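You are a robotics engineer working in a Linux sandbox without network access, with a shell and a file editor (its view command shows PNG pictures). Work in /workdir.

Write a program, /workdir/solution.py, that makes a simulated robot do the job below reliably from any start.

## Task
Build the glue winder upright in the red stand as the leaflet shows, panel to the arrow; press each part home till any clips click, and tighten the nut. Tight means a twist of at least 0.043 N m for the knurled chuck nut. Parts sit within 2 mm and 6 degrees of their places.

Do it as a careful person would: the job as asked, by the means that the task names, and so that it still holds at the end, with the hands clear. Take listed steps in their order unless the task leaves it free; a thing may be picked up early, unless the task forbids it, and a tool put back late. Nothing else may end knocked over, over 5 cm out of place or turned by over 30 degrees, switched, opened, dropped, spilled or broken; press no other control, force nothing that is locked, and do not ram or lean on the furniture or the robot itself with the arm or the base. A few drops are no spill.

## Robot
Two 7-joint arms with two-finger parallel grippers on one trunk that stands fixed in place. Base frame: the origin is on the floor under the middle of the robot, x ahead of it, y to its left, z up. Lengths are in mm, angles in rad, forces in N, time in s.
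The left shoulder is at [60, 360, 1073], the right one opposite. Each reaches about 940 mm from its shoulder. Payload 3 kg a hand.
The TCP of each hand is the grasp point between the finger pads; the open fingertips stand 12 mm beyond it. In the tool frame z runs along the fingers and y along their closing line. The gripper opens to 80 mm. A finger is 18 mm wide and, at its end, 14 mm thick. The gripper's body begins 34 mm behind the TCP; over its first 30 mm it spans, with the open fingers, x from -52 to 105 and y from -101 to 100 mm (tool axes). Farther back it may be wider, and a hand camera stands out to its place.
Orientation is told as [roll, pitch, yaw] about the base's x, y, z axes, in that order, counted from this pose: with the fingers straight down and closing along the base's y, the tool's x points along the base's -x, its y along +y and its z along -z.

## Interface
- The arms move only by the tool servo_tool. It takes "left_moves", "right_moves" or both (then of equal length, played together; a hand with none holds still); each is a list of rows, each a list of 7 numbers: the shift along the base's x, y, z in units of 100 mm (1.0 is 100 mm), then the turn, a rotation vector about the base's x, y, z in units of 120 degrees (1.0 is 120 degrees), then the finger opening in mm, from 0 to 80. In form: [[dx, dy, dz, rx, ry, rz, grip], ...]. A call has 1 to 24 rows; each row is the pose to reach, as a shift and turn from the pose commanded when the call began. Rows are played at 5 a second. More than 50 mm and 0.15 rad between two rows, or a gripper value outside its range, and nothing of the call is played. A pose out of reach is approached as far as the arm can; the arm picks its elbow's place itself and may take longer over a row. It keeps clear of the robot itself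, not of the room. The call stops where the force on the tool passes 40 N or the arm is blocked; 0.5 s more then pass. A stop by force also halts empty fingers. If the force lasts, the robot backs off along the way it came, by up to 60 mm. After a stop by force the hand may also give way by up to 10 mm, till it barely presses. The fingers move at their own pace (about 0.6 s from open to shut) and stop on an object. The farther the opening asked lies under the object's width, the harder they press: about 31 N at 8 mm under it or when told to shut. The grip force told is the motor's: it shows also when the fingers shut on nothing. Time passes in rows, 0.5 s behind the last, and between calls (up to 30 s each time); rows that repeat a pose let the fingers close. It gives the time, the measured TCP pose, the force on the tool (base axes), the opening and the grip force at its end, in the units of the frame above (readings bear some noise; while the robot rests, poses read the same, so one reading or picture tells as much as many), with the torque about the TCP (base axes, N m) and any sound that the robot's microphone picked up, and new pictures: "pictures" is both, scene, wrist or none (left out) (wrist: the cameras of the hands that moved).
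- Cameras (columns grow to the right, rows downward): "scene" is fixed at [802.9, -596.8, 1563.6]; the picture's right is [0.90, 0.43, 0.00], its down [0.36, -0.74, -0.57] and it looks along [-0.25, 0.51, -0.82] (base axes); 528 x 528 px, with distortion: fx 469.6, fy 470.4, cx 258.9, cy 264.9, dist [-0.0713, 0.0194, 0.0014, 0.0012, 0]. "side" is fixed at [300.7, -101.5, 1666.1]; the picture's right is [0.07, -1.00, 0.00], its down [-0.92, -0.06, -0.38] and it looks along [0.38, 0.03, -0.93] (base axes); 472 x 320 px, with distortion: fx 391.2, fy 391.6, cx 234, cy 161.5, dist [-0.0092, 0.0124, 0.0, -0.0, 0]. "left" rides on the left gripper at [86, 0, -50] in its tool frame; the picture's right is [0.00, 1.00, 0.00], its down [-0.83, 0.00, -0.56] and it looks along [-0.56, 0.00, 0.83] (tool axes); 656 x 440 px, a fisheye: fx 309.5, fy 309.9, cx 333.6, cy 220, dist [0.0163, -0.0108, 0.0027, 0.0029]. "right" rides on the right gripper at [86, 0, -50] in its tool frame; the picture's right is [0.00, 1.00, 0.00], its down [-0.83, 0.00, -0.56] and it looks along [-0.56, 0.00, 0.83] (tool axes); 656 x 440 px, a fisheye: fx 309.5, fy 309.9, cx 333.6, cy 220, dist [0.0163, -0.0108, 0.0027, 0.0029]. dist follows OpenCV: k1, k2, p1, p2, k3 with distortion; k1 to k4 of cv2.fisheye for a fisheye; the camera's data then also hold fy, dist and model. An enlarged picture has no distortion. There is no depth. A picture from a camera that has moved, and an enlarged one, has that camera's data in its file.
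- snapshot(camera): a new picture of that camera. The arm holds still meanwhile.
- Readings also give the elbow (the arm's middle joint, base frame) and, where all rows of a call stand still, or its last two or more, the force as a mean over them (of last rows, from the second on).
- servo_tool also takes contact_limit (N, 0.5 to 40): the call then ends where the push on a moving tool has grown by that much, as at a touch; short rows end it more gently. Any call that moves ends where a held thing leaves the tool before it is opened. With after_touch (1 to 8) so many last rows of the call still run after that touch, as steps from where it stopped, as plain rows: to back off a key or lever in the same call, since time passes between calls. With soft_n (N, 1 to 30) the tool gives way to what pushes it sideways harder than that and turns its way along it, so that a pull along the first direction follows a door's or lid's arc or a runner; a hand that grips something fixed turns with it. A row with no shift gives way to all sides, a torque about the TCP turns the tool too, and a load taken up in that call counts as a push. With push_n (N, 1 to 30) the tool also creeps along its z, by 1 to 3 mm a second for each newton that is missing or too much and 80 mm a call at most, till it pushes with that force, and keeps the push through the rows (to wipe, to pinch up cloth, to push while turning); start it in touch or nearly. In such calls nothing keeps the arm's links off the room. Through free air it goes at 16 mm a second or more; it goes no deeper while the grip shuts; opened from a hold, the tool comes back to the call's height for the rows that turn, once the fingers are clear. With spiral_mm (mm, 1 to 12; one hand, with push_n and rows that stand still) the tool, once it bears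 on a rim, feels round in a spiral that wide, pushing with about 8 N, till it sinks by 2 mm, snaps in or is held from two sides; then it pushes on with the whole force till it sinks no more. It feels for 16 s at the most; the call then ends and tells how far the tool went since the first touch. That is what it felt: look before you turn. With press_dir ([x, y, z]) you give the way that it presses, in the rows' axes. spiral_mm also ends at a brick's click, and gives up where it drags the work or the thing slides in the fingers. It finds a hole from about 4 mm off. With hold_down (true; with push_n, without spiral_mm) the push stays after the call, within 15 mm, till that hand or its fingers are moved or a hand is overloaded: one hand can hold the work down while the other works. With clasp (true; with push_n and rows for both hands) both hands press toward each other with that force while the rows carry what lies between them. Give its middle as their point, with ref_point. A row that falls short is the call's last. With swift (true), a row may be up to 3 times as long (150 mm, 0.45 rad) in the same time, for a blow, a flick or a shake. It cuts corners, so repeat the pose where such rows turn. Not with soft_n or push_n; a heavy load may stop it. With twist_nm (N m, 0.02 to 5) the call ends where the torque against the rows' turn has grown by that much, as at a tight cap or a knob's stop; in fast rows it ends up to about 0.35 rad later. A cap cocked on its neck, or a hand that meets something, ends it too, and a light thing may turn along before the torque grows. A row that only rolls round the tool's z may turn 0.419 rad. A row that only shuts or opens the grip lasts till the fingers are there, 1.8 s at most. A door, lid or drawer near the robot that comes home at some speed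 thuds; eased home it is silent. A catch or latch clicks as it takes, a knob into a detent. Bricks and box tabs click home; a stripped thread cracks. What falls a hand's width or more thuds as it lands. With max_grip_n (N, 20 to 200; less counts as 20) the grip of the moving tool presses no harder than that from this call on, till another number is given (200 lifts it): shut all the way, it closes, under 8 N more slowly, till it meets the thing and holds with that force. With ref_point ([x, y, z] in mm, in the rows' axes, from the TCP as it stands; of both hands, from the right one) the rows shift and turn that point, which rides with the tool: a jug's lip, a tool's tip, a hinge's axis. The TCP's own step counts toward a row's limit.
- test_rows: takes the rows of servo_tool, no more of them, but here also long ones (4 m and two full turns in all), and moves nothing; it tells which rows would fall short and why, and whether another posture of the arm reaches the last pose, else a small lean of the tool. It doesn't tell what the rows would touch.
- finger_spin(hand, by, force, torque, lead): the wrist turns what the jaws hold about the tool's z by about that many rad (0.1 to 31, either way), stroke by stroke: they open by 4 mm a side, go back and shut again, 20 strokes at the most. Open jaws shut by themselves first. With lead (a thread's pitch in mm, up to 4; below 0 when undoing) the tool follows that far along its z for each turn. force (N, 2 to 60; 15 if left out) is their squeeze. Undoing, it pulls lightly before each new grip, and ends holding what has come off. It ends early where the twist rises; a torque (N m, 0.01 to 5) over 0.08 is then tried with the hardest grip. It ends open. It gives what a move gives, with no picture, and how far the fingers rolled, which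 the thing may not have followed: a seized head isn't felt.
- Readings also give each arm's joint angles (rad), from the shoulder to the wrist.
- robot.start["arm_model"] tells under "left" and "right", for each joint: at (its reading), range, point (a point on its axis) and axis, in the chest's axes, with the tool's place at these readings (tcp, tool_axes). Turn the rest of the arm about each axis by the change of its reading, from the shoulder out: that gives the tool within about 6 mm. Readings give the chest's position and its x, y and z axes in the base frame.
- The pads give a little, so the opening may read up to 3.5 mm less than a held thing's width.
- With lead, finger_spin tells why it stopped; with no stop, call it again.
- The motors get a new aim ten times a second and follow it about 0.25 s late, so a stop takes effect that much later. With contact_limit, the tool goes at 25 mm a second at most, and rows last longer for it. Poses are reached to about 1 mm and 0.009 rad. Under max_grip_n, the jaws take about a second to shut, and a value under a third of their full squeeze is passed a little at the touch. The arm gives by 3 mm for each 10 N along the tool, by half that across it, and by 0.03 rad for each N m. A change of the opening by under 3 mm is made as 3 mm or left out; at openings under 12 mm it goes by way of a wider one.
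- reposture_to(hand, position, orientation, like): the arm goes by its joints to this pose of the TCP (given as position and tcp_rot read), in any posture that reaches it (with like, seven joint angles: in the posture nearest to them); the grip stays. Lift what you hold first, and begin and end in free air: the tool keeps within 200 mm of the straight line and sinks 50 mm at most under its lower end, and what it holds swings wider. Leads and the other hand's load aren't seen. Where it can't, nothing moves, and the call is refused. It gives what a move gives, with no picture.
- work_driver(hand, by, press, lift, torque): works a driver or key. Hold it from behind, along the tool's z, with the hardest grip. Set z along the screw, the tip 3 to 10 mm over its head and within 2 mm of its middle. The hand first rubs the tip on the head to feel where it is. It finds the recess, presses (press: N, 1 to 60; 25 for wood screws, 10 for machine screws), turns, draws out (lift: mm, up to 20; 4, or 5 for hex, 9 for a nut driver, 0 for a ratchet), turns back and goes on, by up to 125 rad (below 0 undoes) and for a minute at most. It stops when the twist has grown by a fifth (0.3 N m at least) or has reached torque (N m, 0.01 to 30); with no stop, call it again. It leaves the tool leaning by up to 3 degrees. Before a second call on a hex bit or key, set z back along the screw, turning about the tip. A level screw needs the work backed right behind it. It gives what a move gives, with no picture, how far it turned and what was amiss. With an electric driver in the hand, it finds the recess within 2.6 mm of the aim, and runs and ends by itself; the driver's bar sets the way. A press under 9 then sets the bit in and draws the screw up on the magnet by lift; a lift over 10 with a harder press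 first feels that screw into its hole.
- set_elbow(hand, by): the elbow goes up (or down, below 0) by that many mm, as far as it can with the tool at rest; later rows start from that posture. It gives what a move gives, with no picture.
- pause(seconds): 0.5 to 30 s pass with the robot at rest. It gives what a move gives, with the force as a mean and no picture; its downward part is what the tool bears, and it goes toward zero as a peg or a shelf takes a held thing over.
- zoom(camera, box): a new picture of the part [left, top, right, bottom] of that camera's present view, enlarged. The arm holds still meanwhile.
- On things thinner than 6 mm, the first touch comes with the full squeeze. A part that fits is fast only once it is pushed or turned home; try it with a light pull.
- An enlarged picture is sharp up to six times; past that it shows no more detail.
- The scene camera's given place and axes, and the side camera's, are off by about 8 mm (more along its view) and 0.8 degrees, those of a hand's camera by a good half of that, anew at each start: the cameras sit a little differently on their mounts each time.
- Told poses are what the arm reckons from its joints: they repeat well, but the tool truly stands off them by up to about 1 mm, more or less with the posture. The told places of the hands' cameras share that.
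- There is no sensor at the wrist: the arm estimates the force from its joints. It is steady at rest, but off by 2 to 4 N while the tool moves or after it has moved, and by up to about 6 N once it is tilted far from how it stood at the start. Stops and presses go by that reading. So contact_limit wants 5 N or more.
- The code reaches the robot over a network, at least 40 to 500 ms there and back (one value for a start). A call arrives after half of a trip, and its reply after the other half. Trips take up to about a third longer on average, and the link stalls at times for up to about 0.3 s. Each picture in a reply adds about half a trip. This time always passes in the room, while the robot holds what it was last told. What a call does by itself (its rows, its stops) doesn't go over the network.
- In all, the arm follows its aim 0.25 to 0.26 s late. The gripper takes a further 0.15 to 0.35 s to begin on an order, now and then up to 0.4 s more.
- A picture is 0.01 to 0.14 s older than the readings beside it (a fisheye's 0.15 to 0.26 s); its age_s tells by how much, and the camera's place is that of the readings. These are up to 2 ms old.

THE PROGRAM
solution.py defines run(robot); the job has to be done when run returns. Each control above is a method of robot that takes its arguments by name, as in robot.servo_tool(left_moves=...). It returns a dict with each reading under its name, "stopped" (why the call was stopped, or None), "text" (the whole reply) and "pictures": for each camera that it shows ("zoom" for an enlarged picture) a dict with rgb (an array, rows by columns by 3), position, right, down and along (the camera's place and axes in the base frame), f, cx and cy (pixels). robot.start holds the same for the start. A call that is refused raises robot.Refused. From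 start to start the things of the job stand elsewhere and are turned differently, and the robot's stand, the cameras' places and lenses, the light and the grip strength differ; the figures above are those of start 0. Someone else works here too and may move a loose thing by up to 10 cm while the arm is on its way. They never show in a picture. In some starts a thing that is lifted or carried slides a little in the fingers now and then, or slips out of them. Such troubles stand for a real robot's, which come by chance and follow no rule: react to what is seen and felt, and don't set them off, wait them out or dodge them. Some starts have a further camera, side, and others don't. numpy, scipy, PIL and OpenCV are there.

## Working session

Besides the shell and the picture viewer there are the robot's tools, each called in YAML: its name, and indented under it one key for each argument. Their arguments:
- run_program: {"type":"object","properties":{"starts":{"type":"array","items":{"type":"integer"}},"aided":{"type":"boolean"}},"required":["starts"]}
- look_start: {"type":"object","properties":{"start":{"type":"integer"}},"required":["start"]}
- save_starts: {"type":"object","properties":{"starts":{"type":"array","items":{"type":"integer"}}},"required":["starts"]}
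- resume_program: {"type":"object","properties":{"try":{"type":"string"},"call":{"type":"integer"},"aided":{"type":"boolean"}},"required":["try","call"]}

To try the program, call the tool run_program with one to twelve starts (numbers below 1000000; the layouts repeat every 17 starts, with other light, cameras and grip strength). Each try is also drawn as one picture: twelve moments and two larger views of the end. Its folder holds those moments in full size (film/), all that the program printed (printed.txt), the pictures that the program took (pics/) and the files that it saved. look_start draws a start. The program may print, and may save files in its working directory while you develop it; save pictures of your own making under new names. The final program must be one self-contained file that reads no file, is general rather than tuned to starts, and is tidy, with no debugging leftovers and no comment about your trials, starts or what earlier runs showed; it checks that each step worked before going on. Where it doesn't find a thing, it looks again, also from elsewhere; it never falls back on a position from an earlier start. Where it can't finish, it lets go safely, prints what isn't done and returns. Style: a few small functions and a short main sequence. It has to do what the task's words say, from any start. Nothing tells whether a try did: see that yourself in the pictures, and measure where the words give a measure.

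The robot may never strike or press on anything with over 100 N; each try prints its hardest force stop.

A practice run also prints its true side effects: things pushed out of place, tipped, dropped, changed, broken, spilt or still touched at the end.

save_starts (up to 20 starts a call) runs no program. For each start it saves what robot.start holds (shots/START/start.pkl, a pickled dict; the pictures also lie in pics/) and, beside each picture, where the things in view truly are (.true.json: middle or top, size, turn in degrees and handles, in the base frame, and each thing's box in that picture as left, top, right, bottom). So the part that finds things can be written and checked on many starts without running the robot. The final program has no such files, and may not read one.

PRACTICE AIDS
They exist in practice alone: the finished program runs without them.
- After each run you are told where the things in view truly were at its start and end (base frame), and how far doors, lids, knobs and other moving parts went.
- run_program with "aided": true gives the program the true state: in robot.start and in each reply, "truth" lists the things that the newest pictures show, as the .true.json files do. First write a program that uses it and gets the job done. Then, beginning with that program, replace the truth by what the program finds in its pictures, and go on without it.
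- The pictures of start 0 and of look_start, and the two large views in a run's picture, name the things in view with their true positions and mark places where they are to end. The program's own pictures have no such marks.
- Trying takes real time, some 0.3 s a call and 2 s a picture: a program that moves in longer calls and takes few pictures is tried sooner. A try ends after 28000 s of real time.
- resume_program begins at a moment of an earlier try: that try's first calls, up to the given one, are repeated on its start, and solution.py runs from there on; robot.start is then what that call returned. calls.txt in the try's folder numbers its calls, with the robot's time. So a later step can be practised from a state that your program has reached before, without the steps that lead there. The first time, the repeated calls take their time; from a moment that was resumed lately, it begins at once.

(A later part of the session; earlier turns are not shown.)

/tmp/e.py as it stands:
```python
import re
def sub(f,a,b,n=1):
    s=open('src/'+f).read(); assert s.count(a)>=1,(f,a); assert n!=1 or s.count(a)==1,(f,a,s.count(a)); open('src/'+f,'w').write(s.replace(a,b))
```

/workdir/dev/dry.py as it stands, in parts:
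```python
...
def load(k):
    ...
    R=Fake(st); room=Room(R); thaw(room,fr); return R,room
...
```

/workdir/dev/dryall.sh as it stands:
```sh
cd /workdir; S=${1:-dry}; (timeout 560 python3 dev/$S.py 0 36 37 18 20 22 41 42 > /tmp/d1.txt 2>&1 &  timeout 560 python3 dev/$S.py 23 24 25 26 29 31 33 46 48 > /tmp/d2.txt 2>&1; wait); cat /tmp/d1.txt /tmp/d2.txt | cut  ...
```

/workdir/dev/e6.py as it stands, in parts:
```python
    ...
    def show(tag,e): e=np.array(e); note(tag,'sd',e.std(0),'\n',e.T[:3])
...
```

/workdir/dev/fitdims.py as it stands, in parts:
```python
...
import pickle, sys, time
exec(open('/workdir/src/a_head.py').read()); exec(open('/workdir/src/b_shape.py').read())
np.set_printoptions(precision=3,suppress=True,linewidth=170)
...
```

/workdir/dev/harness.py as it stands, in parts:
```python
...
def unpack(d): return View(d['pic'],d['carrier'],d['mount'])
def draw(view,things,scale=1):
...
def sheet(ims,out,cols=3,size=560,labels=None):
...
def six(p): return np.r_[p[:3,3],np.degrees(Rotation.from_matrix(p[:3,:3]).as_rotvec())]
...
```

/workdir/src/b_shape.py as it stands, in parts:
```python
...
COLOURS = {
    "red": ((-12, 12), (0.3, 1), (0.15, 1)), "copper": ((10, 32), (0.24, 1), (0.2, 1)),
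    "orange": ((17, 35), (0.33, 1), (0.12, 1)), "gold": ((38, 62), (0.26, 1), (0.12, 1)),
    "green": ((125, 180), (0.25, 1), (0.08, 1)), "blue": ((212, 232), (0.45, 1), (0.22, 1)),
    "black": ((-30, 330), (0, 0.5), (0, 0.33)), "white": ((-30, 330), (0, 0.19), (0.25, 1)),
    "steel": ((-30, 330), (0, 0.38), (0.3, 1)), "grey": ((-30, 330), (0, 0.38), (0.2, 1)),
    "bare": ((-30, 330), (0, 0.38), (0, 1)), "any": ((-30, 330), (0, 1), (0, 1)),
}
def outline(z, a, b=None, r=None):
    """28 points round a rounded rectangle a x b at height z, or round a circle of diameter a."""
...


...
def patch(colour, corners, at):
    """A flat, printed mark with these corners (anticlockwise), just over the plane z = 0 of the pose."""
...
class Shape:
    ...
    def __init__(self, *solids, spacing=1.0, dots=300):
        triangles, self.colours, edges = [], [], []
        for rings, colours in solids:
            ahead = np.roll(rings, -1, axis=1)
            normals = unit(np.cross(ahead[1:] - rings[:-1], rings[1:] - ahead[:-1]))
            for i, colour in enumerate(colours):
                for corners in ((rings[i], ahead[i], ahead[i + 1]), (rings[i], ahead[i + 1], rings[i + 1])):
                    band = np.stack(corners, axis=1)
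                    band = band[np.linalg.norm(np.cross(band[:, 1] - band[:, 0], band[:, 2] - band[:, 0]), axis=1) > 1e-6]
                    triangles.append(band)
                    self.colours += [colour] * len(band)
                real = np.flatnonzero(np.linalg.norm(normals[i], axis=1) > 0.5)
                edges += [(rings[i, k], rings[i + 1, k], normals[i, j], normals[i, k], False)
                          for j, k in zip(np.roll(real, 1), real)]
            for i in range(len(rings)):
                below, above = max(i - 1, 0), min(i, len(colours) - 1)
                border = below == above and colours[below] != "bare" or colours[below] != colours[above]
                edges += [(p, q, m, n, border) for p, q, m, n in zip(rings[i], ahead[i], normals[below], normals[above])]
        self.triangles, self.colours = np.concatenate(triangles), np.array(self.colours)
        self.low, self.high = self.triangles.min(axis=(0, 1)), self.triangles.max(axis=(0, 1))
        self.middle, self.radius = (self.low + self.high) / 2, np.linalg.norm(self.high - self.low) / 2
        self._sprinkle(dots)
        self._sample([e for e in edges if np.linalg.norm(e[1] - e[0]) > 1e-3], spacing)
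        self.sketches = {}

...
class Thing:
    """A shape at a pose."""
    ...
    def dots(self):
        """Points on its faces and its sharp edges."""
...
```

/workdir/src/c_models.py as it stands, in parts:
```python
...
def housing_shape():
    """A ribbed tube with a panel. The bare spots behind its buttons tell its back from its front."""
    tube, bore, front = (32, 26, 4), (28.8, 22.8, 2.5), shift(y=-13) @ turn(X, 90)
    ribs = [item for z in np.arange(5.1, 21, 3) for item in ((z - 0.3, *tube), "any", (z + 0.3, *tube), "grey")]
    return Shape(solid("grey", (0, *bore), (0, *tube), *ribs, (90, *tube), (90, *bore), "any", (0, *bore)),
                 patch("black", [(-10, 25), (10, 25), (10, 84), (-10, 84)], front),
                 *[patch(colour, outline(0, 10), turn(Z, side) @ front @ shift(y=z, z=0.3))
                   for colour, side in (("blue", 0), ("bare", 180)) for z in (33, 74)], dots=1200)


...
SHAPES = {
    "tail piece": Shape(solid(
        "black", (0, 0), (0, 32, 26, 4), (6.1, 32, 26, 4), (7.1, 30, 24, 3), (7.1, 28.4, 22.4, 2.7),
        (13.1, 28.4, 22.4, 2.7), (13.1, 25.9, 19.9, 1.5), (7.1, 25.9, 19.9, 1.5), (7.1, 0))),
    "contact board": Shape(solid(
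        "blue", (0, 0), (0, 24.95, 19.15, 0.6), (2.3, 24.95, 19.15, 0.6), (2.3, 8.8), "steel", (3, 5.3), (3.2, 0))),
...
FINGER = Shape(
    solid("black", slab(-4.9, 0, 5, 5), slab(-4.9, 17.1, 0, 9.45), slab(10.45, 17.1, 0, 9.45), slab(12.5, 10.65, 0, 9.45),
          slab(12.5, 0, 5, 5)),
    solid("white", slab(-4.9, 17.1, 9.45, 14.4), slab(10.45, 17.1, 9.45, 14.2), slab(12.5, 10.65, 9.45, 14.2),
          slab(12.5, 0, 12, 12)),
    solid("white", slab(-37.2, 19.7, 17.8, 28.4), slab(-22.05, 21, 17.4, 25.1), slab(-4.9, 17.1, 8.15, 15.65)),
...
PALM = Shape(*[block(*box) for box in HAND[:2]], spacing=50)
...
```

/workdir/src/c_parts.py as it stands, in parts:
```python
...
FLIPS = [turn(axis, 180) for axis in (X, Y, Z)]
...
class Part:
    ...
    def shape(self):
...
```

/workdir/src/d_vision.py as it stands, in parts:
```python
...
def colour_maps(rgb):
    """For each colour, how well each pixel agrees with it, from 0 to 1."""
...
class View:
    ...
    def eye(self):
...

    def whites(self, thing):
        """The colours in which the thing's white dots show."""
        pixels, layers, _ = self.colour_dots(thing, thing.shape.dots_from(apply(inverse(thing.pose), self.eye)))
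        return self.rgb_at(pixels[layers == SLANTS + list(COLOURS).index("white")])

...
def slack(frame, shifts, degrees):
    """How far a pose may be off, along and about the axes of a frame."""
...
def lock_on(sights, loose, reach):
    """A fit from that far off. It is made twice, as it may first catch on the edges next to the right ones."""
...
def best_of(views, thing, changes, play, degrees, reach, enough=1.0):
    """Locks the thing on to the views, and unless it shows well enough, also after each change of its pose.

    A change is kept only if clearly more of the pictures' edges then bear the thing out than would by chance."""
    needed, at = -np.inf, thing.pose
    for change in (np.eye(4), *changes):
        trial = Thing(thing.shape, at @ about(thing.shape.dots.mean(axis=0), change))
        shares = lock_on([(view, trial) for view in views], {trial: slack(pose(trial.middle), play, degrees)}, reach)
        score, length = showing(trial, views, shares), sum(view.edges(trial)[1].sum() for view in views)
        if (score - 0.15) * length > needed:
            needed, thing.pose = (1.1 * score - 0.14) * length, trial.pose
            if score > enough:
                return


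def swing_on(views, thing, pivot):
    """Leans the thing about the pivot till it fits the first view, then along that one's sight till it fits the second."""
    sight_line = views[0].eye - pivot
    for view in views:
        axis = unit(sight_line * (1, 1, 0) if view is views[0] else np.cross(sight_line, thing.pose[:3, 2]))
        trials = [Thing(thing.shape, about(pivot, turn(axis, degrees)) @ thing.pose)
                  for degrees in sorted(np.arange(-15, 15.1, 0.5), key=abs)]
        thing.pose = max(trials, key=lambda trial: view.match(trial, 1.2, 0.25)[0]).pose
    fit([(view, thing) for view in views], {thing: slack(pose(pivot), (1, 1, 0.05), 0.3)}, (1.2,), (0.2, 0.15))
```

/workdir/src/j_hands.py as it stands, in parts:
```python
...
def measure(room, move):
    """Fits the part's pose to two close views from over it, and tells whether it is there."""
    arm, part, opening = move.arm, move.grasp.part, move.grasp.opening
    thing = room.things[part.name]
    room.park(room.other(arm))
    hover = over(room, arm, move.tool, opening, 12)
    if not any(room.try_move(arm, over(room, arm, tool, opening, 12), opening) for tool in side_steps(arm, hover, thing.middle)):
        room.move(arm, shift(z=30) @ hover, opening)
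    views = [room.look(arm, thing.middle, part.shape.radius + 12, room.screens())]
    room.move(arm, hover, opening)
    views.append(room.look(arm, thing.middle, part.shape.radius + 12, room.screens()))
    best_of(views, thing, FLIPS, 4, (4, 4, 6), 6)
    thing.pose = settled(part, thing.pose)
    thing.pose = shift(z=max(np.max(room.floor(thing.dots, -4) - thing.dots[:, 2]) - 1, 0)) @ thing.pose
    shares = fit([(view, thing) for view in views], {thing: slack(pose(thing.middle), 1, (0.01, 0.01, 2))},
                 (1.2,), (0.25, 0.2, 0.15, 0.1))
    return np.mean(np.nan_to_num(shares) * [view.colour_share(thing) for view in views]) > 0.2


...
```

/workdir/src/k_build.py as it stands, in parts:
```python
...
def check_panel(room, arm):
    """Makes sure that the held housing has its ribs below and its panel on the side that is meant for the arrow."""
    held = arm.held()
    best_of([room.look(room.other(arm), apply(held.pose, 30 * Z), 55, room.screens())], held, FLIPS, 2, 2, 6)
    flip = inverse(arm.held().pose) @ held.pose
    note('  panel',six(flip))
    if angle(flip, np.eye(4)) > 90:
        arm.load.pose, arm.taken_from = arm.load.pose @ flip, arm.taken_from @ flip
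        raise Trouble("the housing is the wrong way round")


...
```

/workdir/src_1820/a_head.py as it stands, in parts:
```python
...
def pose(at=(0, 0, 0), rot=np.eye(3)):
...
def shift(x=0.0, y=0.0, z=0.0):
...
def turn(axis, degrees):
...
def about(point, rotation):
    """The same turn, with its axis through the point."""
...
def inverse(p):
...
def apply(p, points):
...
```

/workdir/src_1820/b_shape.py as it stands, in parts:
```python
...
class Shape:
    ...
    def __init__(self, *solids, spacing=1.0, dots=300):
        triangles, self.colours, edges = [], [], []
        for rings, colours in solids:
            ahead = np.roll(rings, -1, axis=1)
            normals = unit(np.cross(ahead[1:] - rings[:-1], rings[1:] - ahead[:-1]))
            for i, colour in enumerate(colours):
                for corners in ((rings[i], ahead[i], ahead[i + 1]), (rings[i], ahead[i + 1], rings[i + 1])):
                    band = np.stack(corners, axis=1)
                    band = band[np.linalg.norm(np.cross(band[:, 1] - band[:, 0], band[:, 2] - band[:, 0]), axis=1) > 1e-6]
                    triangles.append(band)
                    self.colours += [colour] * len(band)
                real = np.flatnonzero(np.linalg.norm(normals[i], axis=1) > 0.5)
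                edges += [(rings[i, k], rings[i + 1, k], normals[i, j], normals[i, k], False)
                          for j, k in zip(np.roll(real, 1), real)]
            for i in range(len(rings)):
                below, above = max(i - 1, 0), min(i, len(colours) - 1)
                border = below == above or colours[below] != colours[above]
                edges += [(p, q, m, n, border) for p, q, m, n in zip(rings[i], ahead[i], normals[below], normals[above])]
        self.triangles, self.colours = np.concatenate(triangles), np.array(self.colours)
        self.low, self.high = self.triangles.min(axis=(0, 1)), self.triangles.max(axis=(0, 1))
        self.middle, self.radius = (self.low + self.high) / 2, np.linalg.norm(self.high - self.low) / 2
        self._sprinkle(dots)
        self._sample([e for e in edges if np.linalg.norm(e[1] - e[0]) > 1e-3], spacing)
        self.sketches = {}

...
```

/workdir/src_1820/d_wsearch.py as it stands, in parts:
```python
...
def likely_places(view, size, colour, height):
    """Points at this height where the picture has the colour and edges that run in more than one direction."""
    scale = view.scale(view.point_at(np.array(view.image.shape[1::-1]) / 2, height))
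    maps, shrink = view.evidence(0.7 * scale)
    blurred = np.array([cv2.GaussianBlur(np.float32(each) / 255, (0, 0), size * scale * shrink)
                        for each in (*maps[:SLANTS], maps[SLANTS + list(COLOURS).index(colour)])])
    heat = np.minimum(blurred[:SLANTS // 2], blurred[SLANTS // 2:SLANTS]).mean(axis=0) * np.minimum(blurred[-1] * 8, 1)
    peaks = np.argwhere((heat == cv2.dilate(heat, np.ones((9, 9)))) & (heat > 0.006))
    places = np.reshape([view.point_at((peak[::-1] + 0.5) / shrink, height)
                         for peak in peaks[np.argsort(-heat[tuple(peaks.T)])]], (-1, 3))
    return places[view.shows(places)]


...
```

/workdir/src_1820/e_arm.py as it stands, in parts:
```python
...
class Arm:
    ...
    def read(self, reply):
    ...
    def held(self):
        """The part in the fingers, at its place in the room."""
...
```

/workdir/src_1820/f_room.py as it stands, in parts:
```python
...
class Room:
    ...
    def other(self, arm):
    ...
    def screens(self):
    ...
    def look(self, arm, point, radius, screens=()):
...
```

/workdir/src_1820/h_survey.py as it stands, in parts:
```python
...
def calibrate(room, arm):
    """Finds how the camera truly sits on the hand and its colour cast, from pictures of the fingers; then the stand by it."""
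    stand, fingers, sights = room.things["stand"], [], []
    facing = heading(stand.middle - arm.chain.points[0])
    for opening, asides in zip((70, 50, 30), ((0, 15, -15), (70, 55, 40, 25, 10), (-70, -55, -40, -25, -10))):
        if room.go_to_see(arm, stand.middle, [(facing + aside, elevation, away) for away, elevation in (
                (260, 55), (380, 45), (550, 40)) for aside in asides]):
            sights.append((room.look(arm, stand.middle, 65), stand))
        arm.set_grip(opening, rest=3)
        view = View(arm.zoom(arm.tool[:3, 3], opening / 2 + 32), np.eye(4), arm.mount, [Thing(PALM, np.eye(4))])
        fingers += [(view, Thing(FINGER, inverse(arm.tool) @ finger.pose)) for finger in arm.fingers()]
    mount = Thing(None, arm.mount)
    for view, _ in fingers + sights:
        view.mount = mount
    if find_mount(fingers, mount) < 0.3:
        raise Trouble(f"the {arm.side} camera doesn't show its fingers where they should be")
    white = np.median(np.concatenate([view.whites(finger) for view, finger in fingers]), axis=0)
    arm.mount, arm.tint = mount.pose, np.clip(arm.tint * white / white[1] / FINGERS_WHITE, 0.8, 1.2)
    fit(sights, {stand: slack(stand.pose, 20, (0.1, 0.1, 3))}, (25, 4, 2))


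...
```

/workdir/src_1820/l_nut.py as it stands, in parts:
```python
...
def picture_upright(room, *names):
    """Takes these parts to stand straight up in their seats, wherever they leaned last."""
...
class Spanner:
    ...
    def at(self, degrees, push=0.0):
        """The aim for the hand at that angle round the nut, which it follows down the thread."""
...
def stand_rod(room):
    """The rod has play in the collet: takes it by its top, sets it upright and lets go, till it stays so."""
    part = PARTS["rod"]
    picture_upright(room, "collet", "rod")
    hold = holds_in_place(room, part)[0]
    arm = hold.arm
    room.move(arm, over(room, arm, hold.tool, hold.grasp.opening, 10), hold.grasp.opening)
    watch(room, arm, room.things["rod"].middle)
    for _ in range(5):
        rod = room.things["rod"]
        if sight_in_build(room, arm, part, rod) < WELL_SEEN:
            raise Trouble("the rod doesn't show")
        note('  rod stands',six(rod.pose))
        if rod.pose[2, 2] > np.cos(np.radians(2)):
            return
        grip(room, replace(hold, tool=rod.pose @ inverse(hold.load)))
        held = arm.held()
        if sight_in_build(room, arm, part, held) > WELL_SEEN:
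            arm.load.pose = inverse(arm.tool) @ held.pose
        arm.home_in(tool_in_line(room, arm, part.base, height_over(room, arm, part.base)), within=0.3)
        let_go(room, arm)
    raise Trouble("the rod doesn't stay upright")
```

View /tmp/a.jpg

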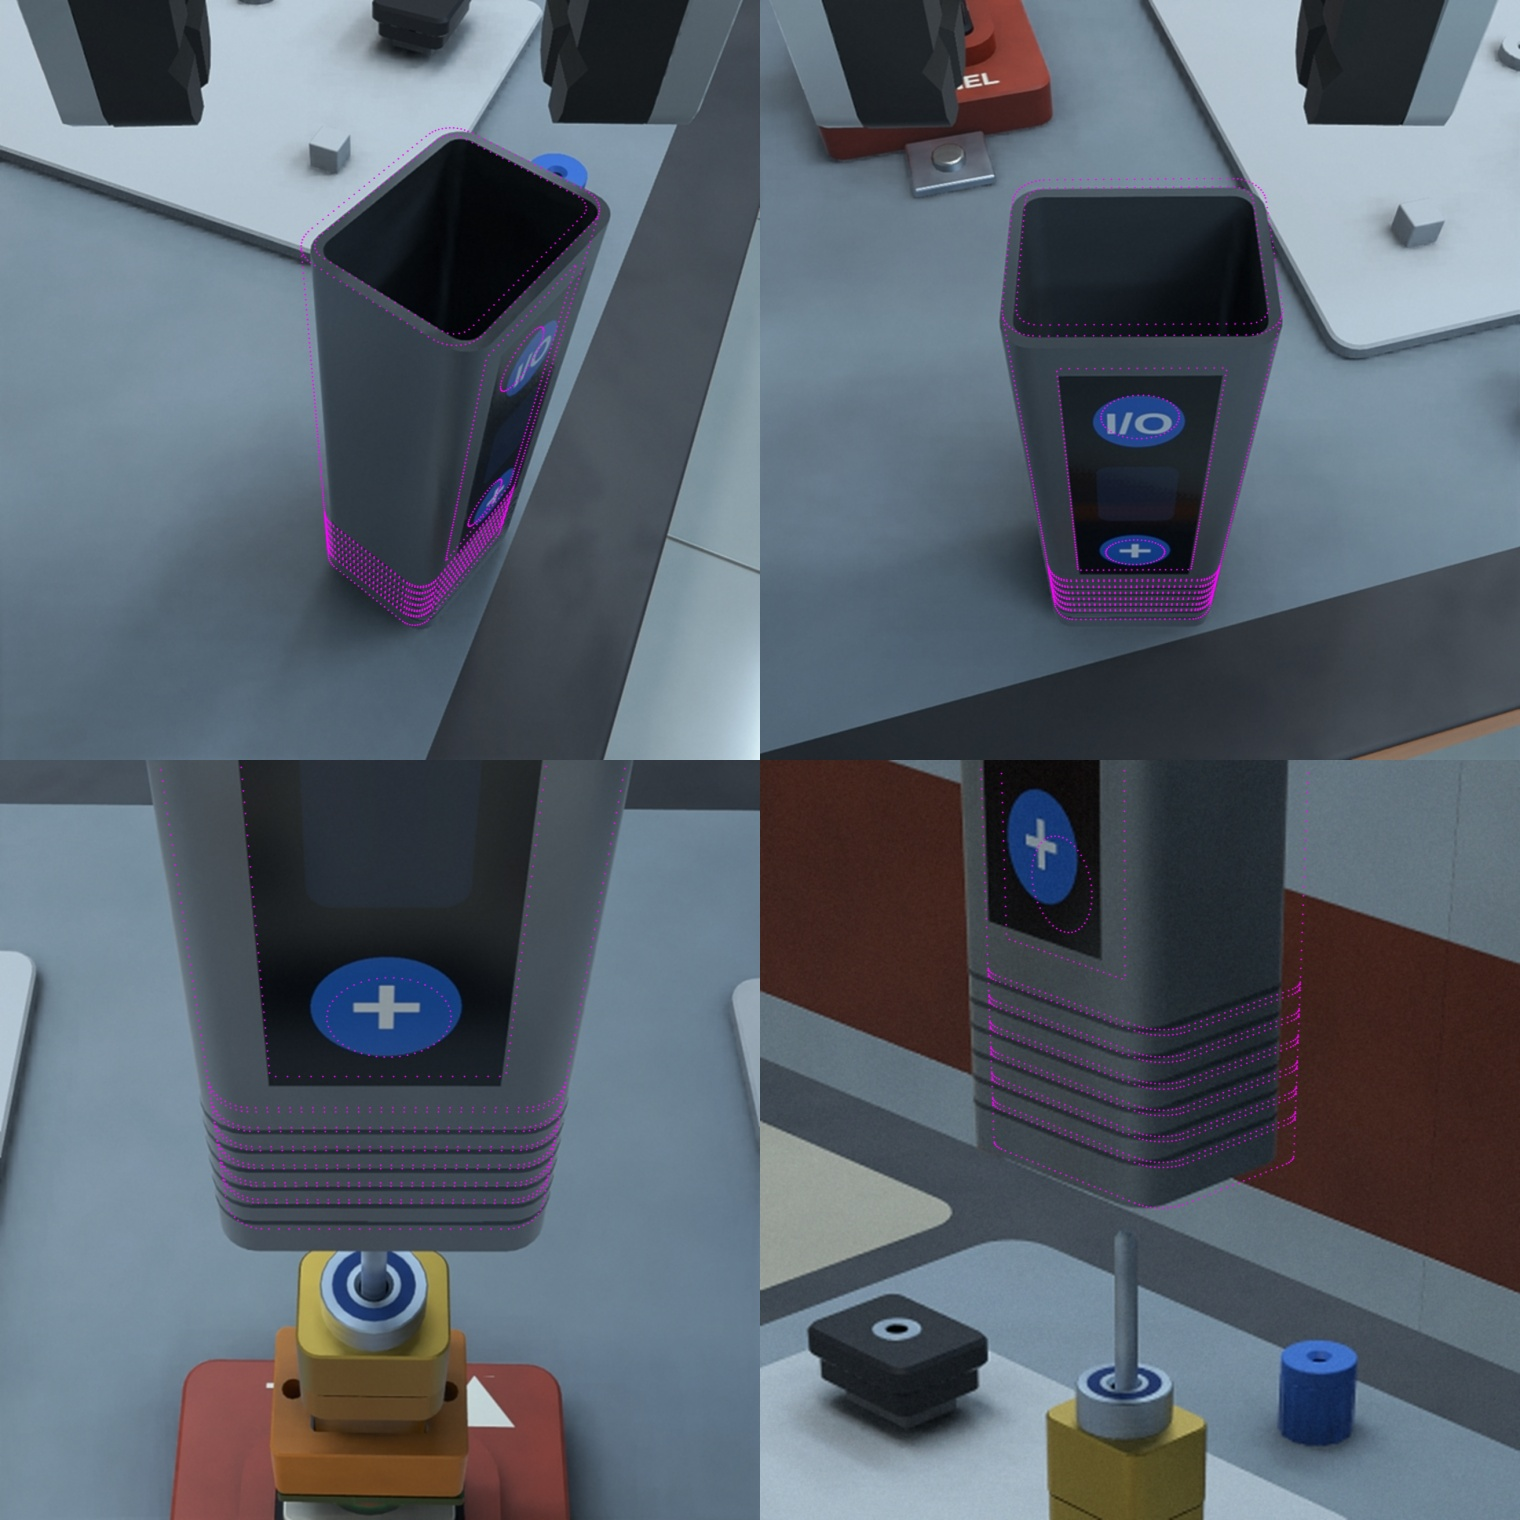

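```bash
cd /workdir; cat > /tmp/p.py <<'EOF'
exec(open('/tmp/e.py').read())
sub('b_shape.py','''    "bare": ((-30, 330), (0, 0.38), (0, 1)), "any": ((-30, 330), (0, 1), (0, 1)),''','''    "any": ((-30, 330), (0, 1), (0, 1)),''')
sub('b_shape.py','''border = below == above and colours[below] != "bare" or colours[below] != colours[above]''','''border = below == above or colours[below] != colours[above]''')
sub('c_models.py','''    """A ribbed tube with a panel. The bare spots behind its buttons tell its back from its front."""
''','')
sub('c_models.py','''*[patch(colour, outline(0, 10), turn(Z, side) @ front @ shift(y=z, z=0.3))
                   for colour, side in (("blue", 0), ("bare", 180)) for z in (33, 74)], dots=1200)''','''*[patch("blue", outline(0, 12), front @ shift(y=z, z=0.3)) for z in (34.5, 73)], dots=1200)''')
sub('d_vision.py','''    def whites(self, thing):
        """The colours in which the thing's white dots show."""''','''    def shades(self, thing, colour):
        """How the thing's dots of that colour show."""''')
sub('d_vision.py','''list(COLOURS).index("white")])''','''list(COLOURS).index(colour)])''')
sub('h_survey.py','view.whites(finger)','view.shades(finger, "white")')
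sub('d_vision.py','''def swing_on(''','''def blueness(views, thing):
    """How many of the thing's blue dots show as blue, less those that show otherwise."""
    shades = np.concatenate([view.shades(thing, "blue") for view in views])
    return np.sum(2 * colour_maps(shades[None])[list(COLOURS).index("blue")] - 1) if len(shades) else 0


def right_way_round(views, thing, play, degrees):
    """Locks the thing on to the views, turned over if they show it so. The housing's front is known by its buttons."""
    best_of(views, thing, FLIPS, play, degrees, 6)
    other_way = Thing(thing.shape, thing.pose @ turn(Z, 180))
    if thing.shape is SHAPES["housing"] and blueness(views, other_way) > blueness(views, thing) + 2:
        thing.pose = other_way.pose


def swing_on(''')
sub('d_vision.py','thing.shape.dots.mean(axis=0), change','thing.shape.dots.mean(axis=0) * Z, change')
sub('j_hands.py','best_of(views, thing, FLIPS, 4, (4, 4, 6), 6)','right_way_round(views, thing, 4, (4, 4, 6))')
sub('k_build.py','best_of([room.look(room.other(arm), apply(held.pose, 30 * Z), 55, room.screens())], held, FLIPS, 2, 2, 6)','right_way_round([room.look(room.other(arm), apply(held.pose, 30 * Z), 55, room.screens())], held, 2, 2)')
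EOF
python3 /tmp/p.py; cat > /tmp/t.py <<'EOF'
exec(open('/workdir/dev/lib.py').read())
import glob
ims=[]
for f,ks in (('runs/039_start51/d393_m.pkl',(1,)),('runs/039_start51/d403_s.pkl',(0,1))):
    d=pickle.load(open(f,'rb')); name,at=d['things'][0]; views=[unpack(v) for v in d['views']]; sh=SHAPES[name]
    for k in ks:
        v=views[k]; t=Thing(sh,at); right_way_round([v],t,3,3); print(six(inverse(at)@t.pose),blueness([v],t))
        lock_on([(v,t)],{t:slack(pose(t.middle),3,3)},3)
        ims.append(draw(v,[t],2))
sheet(ims,'/tmp/a.jpg',cols=3,size=660)
EOF
timeout 100 python3 /tmp/t.py
```

```text
[   0.16   -0.27   -0.26    0.14   -0.2  -179.92] 5.067172
[   0.17    1.29    0.57    0.12    0.38 -179.98] 2.6901357
[ 0.34  1.15  0.79 -0.13  0.01 -0.03] 0
```

View /tmp/a.jpg

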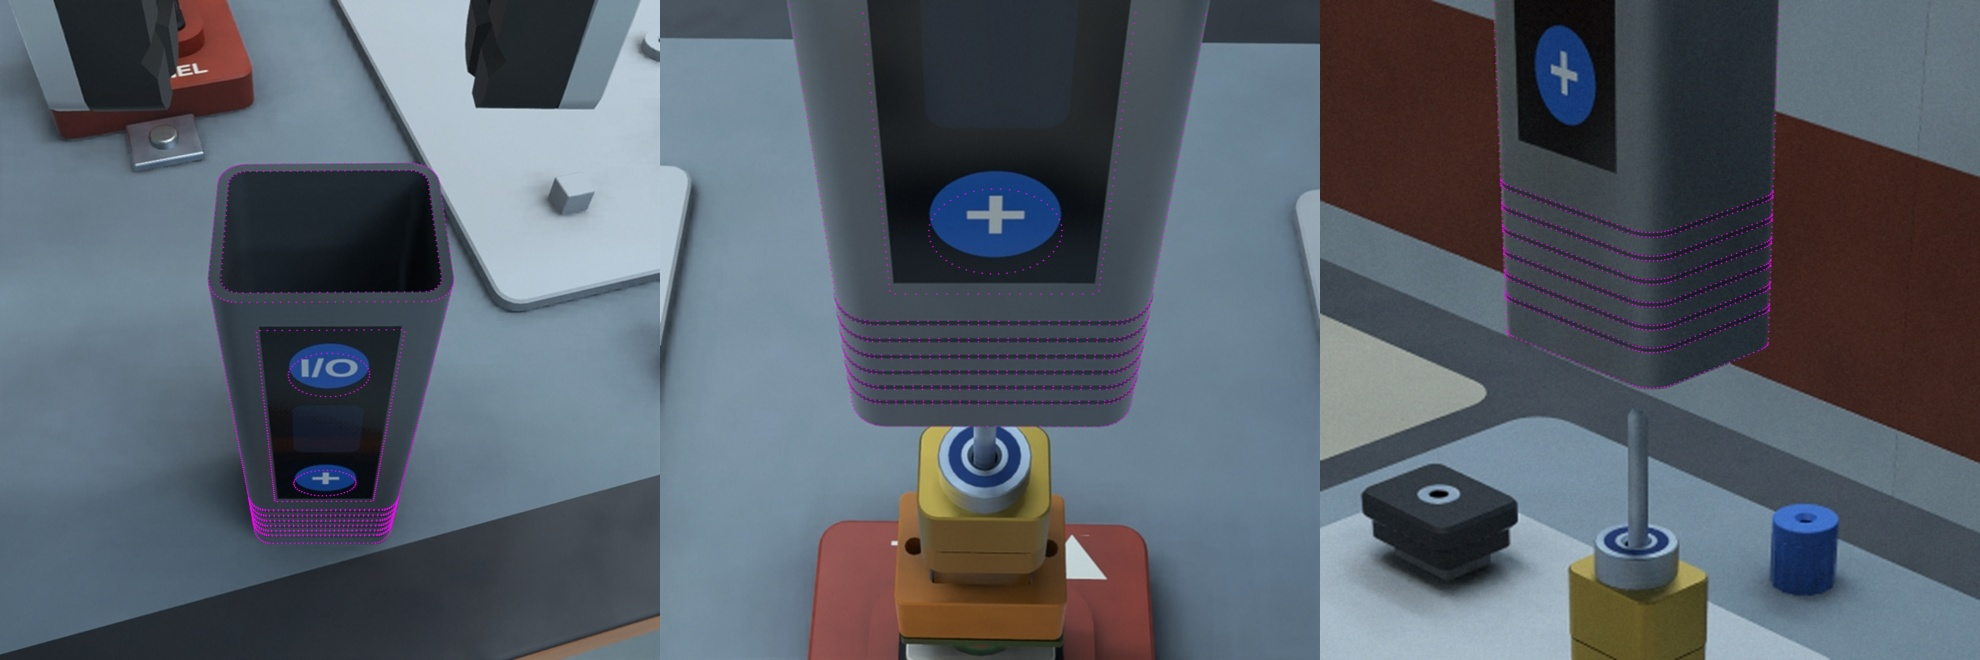

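```bash
cd /workdir; cat > /tmp/p.py <<'EOF'
exec(open('/tmp/e.py').read())
sub('c_models.py','for z in (34.5, 73)]','for z in (37, 75)]')
sub('c_models.py','[(-10, 25), (10, 25), (10, 84), (-10, 84)]','[(-9.8, 26.7), (9.8, 26.7), (9.8, 84.6), (-9.8, 84.6)]')
sub('d_vision.py','blueness(views, thing) + 2','blueness(views, thing) + 1')
EOF
python3 /tmp/p.py; cat > dev/paneltest.py <<'EOF'
import os; os.environ['OPENBLAS_NUM_THREADS']='1'
exec(open('/workdir/dev/lib.py').read()); cv2.setNumThreads(1)
import glob,types,re
kind=sys.argv[1]
for run in sys.argv[2:]:
    for f in sorted(glob.glob(f'runs/{run}/d*_{kind}.pkl')):
        d=pickle.load(open(f,'rb')); name,at=d['things'][0]
        if name!='housing': continue
        views=[unpack(v) for v in d['views']]
        if kind=='s':
            views=views[1:]
            for v in views: v.screens=[Thing(FINGER,t@turn(Z,a)@shift(y=w/2)) for a in(0,180) for t,w in d['arms']]+[Thing(PALM,t) for t,w in d['arms']]
        else:
            w=[w for t,w in d['arms'] if np.allclose(t,views[1].carrier)][0]
            for v in views: v.screens=[Thing(FINGER,v.carrier@turn(Z,a)@shift(y=w/2)) for a in(0,180)]
        sh=SHAPES[name]; r=[]
        for ch in (np.eye(4),FLIPS[2],FLIPS[1])[:2 if kind=='s' else 3]:
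            t=Thing(sh,at@about(45*Z,ch)); right_way_round(views,t,*((2,2) if kind=='s' else (4,(4,4,6))))
            e=inverse(at)@t.pose
            r.append('%s b%.1f/%.1f'%(np.round(np.diag(e)[:3]).astype(int),blueness(views,t),blueness(views,Thing(sh,t.pose@FLIPS[2]))))
        print(run,f[-9:-6],' | '.join(r),flush=True)
        if kind=='s': break
EOF
(timeout 500 python3 dev/paneltest.py m 039_start51 039_start47 039_start50 038_start46 029_start35 > /tmp/f1.txt 2>&1 & timeout 500 python3 dev/paneltest.py s 039_start51 039_start47 039_start50 038_start39 038_start40 038_start42 038_start46 029_start0  029_start35 029_start37 > /tmp/f2.txt 2>&1; wait); cat /tmp/f1.txt /tmp/f2.txt; sed -n 30,90p dev/dry.py
```

```text
039_start51 068 [1 1 1] b0.0/-26.0 | [1 1 1] b0.0/-26.0 | [1 1 1] b0.0/-26.0
039_start51 368 [-1  1 -1] b0.0/-26.0 | [-1  1 -1] b0.0/-26.0 | [-1  1 -1] b0.0/-26.0
039_start51 372 [1 1 1] b0.0/-26.0 | [1 1 1] b0.0/-26.0 | [1 1 1] b0.0/-26.0
039_start51 393 [-1 -1  1] b13.7/0.0 | [-1 -1  1] b13.9/0.0 | [-1 -1  1] b13.9/0.0
039_start47 364 [1 1 1] b0.0/-25.0 | [1 1 1] b0.0/-25.0 | [1 1 1] b0.0/-25.0
039_start50 378 [1 1 1] b0.0/-26.0 | [1 1 1] b0.0/-26.0 | [1 1 1] b0.0/-26.0
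039_start50 395 [1 1 1] b0.0/-26.0 | [1 1 1] b0.0/-26.0 | [1 1 1] b0.0/-26.0
038_start46 355 [1 1 1] b0.0/-23.3 | [1 1 1] b0.0/-23.3 | [1 1 1] b0.0/-23.3
038_start46 366 [1 1 1] b0.0/-22.1 | [1 1 1] b0.0/-22.1 | [1 1 1] b0.0/-22.1
038_start46 379 [1 1 1] b0.0/-21.8 | [1 1 1] b0.0/-21.8 | [1 1 1] b0.0/-21.8
038_start46 393 [-1 -1  1] b8.8/0.0 | [-1 -1  1] b8.0/0.0 | [-1 -1  1] b9.6/0.0
029_start35 411 [1 1 1] b0.0/-26.0 | [1 1 1] b0.0/-26.0 | [1 1 1] b0.0/-26.0
029_start35 429 [1 1 1] b0.0/-24.9 | [1 1 1] b0.0/-24.9 | [1 1 1] b0.0/-24.9
039_start51 403 [-1 -1  1] b4.0/0.0 | [-1 -1  1] b4.0/0.0
039_start47 374 [1 1 1] b5.0/0.0 | [1 1 1] b5.0/0.0
039_start50 405 [1 1 1] b5.0/0.0 | [1 1 1] b5.0/0.0
038_start39 333 [1 1 1] b5.0/0.0 | [1 1 1] b5.0/0.0
038_start40 373 [1 1 1] b5.0/0.0 | [1 1 1] b5.0/0.0
038_start42 408 [1 1 1] b4.0/0.0 | [1 1 1] b4.0/0.0
038_start46 406 [1 1 1] b5.0/0.0 | [1 1 1] b5.0/0.0
029_start35 438 [1 1 1] b5.0/0.0 | [1 1 1] b5.0/0.0
            s.put(k,last,j); s.o[k+'_gripper_width']=max(rows[-1][6],s.held.get(k,0))
        return dict(s.o)
def load(k):
    if os.path.exists(f'dev/room{k}.pkl'): st,fr=pickle.load(open(f'dev/room{k}.pkl','rb'))
    else: c=pickle.load(open(sorted(glob.glob(f'runs/*_start{k}/cp_survey.pkl'))[-1],'rb')); st,fr=c['start'],c['room']
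    R=Fake(st); room=Room(R); thaw(room,fr); return R,room
rng=np.random.default_rng(int(os.environ.get('SEED',0)))
Room.look=lambda s,*a,**k: types.SimpleNamespace(colour_share=lambda t:1)
def lock_on(sights,loose,reach):
    for t in loose: t.pose=pose(rng.normal(0,.3,3))@t.pose
fit=lambda sights,*a,**k: np.ones(len(sights))
best_of=lambda views,thing,*a: lock_on(0,[thing],0)
sight=lambda *a,**k:.6
def press(arm,force,depth): arm.go(path(arm.aim,shift(z=DEPTH-depth)@arm.aim))
_grip,_let=grip,let_go
LINE=[]
def grip(room,move):
    room.arms[0].robot.held[move.arm.side]=move.grasp.width-1; _grip(room,move)
    LINE.append('%s:%s%s%s'%(move.grasp.part.name[:3]+move.grasp.part.name[-1],move.arm.side[0],label(move.grasp),'' if move.last or move.goal is None else '>up' if move.goal[2,2]>.9 else '>lay'))
def let_go(room,arm): arm.robot.held[arm.side]=0; return _let(room,arm)
def note(*a):
    if os.environ.get('V'): print(*a)
_stroke=Spanner.stroke
def stroke(s):
    _stroke(s)
    if not LINE[-1].startswith('arc'): LINE.append('arc%s%d'%(s.arm.side[0],s.length))
    return s.turned>THREAD
Spanner.stroke=stroke
LEAN=[0]
def sight_in_build(room,arm,part,thing):
    if part.name=='rod' and 'nut' in room.built and LEAN[0]: LEAN[0]=0; thing.pose=thing.pose@turn(Z,a:=rng.uniform(0,360))@turn(X,5.5)@turn(Z,-a)
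    arm.clicked=part.has_clips and not os.environ.get('NOCLICK')
    return .6
_ms=make_sure
def make_sure(room,arm,part): arm.clicked=not os.environ.get('NOCLICK'); return _ms(room,arm,part)
def dry(k):
    R,room=load(k); LINE.clear(); t00=time.time(); fails=[]; LEAN[0]=1
    for n,step,a in [('clear',clear_round_stand,()),*[(n,build_in,(p,)) for n,p in PARTS.items()],('tighten',tighten,()),('stand_rod',stand_rod,()),('withdraw',withdraw,())]:
        t0=time.time()
        try:
            if a and n not in room.things: raise Trouble('missing')
            step(room,*a)
        except Trouble as e:
            fails.append(f'!! {n}: {e} '+'/'.join(f.name for f in traceback.extract_tb(e.__traceback__)[1:]))
            if os.environ.get('STOP'): globals().update(room=room,R=R); raise
            for x in room.arms: x.load=None; R.held.clear(); R.put(x.side,x.home,x.chain.reach(x.home)); x.read(R.o); x.aim=x.tool
        if a:
            part=a[0]; room.things[n]=Thing(part.shape,room.things[part.base].pose@shift(z=part.seat))
            if n not in room.built: room.built.append(n)
            if n=='rod': room.things[n].pose=room.things[n].pose@turn(Z,b:=rng.uniform(0,360))@turn(X,7)@turn(Z,-b)
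        if time.time()-t0>8: LINE.append('(%.0fs)'%(time.time()-t0))
    print(k,'L%d'%(int(k)%17),' '.join(l for l in LINE if os.environ.get('ALL') or not l.endswith('/0')),'| calls',R.calls,'sim %.0f'%(R.rows/5),'short',R.short,getattr(R,'where',''),'rep',getattr(R,'rep',0),'cpu %.0f'%(time.time()-t00),flush=True)
    for f in fails: print('     ',f,flush=True)
if __name__=='__main__':
    for k in sys.argv[1:]: dry(k)
```

```bash
cd /workdir; cat > /tmp/p.py <<'EOF'
exec(open('/tmp/e.py').read())
sub('d_vision.py','''    """How many of the thing's blue dots show as blue, less those that show otherwise."""
    shades = np.concatenate([view.shades(thing, "blue") for view in views])
    return np.sum(2 * colour_maps(shades[None])[list(COLOURS).index("blue")] - 1) if len(shades) else 0
''','''    """How many of the thing's blue dots show clearly bluer than its grey ones, less those that don't."""
    tints = [[np.log(view.shades(thing, colour) + 25) @ (-1, 0, 1) for colour in ("blue", "grey")] for view in views]
    return sum(np.sign(blue - np.median(grey) - 0.4).sum() for blue, grey in tints if len(grey))
''')
EOF
python3 /tmp/p.py; sed -i 's/^best_of=lambda views,thing,\*a: lock_on(0,\[thing\],0)/right_way_round=best_of=lambda views,thing,*a,**k: lock_on(0,[thing],0)/' dev/dry.py
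(timeout 500 python3 dev/paneltest.py m 039_start51 038_start46 > /tmp/f1.txt 2>&1 & timeout 500 python3 dev/paneltest.py s 039_start51 039_start47 039_start50 038_start39 038_start40 038_start42 038_start46 029_start0  029_start35 029_start37 > /tmp/f2.txt 2>&1; wait); cat /tmp/f1.txt /tmp/f2.txt; bash dev/dryall.sh
```

```text
039_start51 068 [1 1 1] b0.0/-26.0 | [1 1 1] b0.0/-26.0 | [1 1 1] b0.0/-26.0
039_start51 368 [-1  1 -1] b0.0/-26.0 | [-1  1 -1] b0.0/-26.0 | [-1  1 -1] b0.0/-26.0
039_start51 372 [1 1 1] b0.0/-26.0 | [1 1 1] b0.0/-26.0 | [1 1 1] b0.0/-26.0
039_start51 393 [-1 -1  1] b2.0/0.0 | [-1 -1  1] b2.0/0.0 | [-1 -1  1] b0.0/0.0
038_start46 355 [1 1 1] b0.0/-26.0 | [1 1 1] b0.0/-26.0 | [1 1 1] b0.0/-26.0
038_start46 366 [1 1 1] b0.0/-26.0 | [1 1 1] b0.0/-26.0 | [1 1 1] b0.0/-26.0
038_start46 379 [1 1 1] b0.0/-26.0 | [1 1 1] b0.0/-26.0 | [1 1 1] b0.0/-26.0
038_start46 393 [1 1 1] b0.0/-13.0 | [1 1 1] b0.0/-13.0 | [1 1 1] b0.0/-13.0
039_start51 403 [-1 -1  1] b4.0/0.0 | [-1 -1  1] b4.0/0.0
039_start47 374 [1 1 1] b5.0/0.0 | [1 1 1] b5.0/0.0
039_start50 405 [1 1 1] b5.0/0.0 | [1 1 1] b5.0/0.0
038_start39 333 [1 1 1] b5.0/0.0 | [1 1 1] b5.0/0.0
038_start40 373 [1 1 1] b5.0/0.0 | [1 1 1] b5.0/0.0
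038_start42 408 [1 1 1] b4.0/0.0 | [1 1 1] b4.0/0.0
038_start46 406 [1 1 1] b5.0/0.0 | [1 1 1] b5.0/0.0
029_start35 438 [1 1 1] b5.0/0.0 | [1 1 1] b5.0/0.0
0 L0 houg:r270/-90L-16S0>lay cele:l90/60 cell:l270/60 mott:l0/-15L16S0 houg:r270/-60>up chuy:r90/-90>lay chuy:r90/-50 nutt:r0/40 arcr120 | calls 368 sim 784 short 0 rep 0 cpu 19
36 L2 cele:l90/60 geax:r180/15 houg:r270/-90L16S0>lay houg:l270/-60 chuy:r90/-50 colt:r210/15 nutt:r330/40 arcr120 | calls 350 sim 766 short 0 rep 0 cpu 17
37 L3 houg:l270/-50>up cele:l270/-45 chuy:r90/-60 nutt:r210/40 arcr120 | calls 336 sim 725 short 0 rep 0 cpu 13
18 L1 colt:r150/0>up chuy:r270/90>lay cele:l270/-45 houg:r90/90>lay houg:l90/60 chuy:l90/-45 nutt:r150/40 arcr120 | calls 361 sim 766 short 0 rep 0 cpu 16
20 L3 houg:l90/60>up cele:l270/-45 chuy:r90/-60 nutt:r210/40 arcr120 | calls 338 sim 744 short 11 rise rep 2 cpu 13
22 L5 cele:l270/-45 houg:l270/-60 chuy:l90/-60 nutt:l60/15>up nutt:l60/40 arcl120 | calls 335 sim 720 short 0 rep 1 cpu 18
41 L7 cele:r90/60L-8S0>up houg:l90/105>lay houg:l270/-40 chuy:lendL0S15>lay chuy:r90/-50 colt:r330/-15 nutt:r0/40 arcr120 | calls 368 sim 792 short 0 rep 1 cpu 17
42 L8 cele:l270/-105L16S0>lay nutt:r30/0>up cele:l270/-45 geax:r180/30 beag:r330/-15 houg:r270/-90>lay houg:l90/60 chuy:r90/-50 nutt:r270/40 arcr120 | calls 364 sim 766 short 0 rep 0 cpu 18
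23 L6 cele:l270/-90>lay cele:l90/60 houg:l90/60 chuy:r90/-60 rodd:l30/-15 nutt:l90/40 arcl120 | calls 333 sim 716 short 0 rep 0 cpu 16
24 L7 cell:r180/0>up cele:r90/60L-16S0>up houg:r90/105>lay houg:l90/60>up chuy:lend>lay chuy:r90/-50 colt:r330/-15 nutt:r180/40 arcr120 | calls 383 sim 828 short 159 refold_for rep 1 cpu 24
25 L8 cele:r90/135>lay cele:l90/60 geax:r180/-15 houg:r270/-90>lay houg:r270/-50 chuy:r90/-50 nutt:r210/40 arcr120 | calls 351 sim 764 short 0 rep 0 cpu 18
26 L9 cele:l90/60 houg:l270/-105>lay houg:l90/60 chuy:r270/60 nutt:r150/40 arcr120 | calls 340 sim 748 short 0 rep 1 cpu 16
29 L12 cele:l270/-50 beag:r150/15 houg:r270/-60L-16S0>up (14s) chuy:rendL-16S0>lay chuy:l90/-50 colt:l270/-15 nutt:l300/40 arcl112 | calls 339 sim 739 short 0 rep 0 cpu 28
31 L14 chuy:r270/90>lay motr:r180/0>up cele:l270/-45 motr:r90/45 geax:r0/-15 houg:r270/-90>lay houg:r270/-60 chuy:l90/-50 nutt:r0/40 arcr120 | calls 378 sim 819 short 0 rep 0 cpu 15
33 L16 cele:r90/90>lay cele:r90/60 houg:r90/90>lay houg:r270/-60 chuy:r90/-90>lay chuy:r90/-50 nutt:r330/40 arcr120 | calls 376 sim 812 short 0 rep 0 cpu 17
46 L12 cele:l270/-50 houg:r270/-60L-16S0>up (13s) colt:l0/-15 nutt:l210/40 arcl120 | calls 320 sim 671 short 0 rep 0 cpu 23
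 !! chuck body: missing 
48 L14 motr:r180/0>up cele:l270/-45 cell:r270/15 geax:r0/30 houg:r270/-60 nutt:r300/40 arcr120 | calls 347 sim 762 short 0 rep 0 cpu 15
 !! chuck body: missing 
```

```bash
cd /workdir; cat > /tmp/p.py <<'EOF'
exec(open('/tmp/e.py').read())
sub('d_vision.py','''    """How many of the thing's blue dots show clearly bluer than its grey ones, less those that don't."""''','''    """Votes of the thing's blue dots: three for each that shows clearly bluer than the grey ones, else one against."""''')
sub('d_vision.py','np.sign(blue - np.median(grey) - 0.4).sum()','np.where(blue > np.median(grey) + 0.4, 3, -1).sum()')
sub('d_vision.py','blueness(views, thing) + 1','blueness(views, thing) + 2')
sub('l_nut.py','''    picture_upright(room, "collet", "rod")
    hold = holds_in_place''','''    picture_upright(room, "collet", "rod")
    room.things["nut"].pose = pose(room.things["nut"].pose[:3, 3])
    hold = holds_in_place''')
EOF
python3 /tmp/p.py; timeout 200 python3 dev/paneltest.py m 039_start51 | tail -1; echo "WATCH=5400" > dev/n.py; dev/mk.sh dev/harness2.py dev/n.py dev/w.py; python3 -m py_compile solution.py
```

```text
039_start51 393 [-1 -1  1] b24.0/0.0 | [-1 -1  1] b24.0/0.0 | [-1 -1  1] b20.0/0.0
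```

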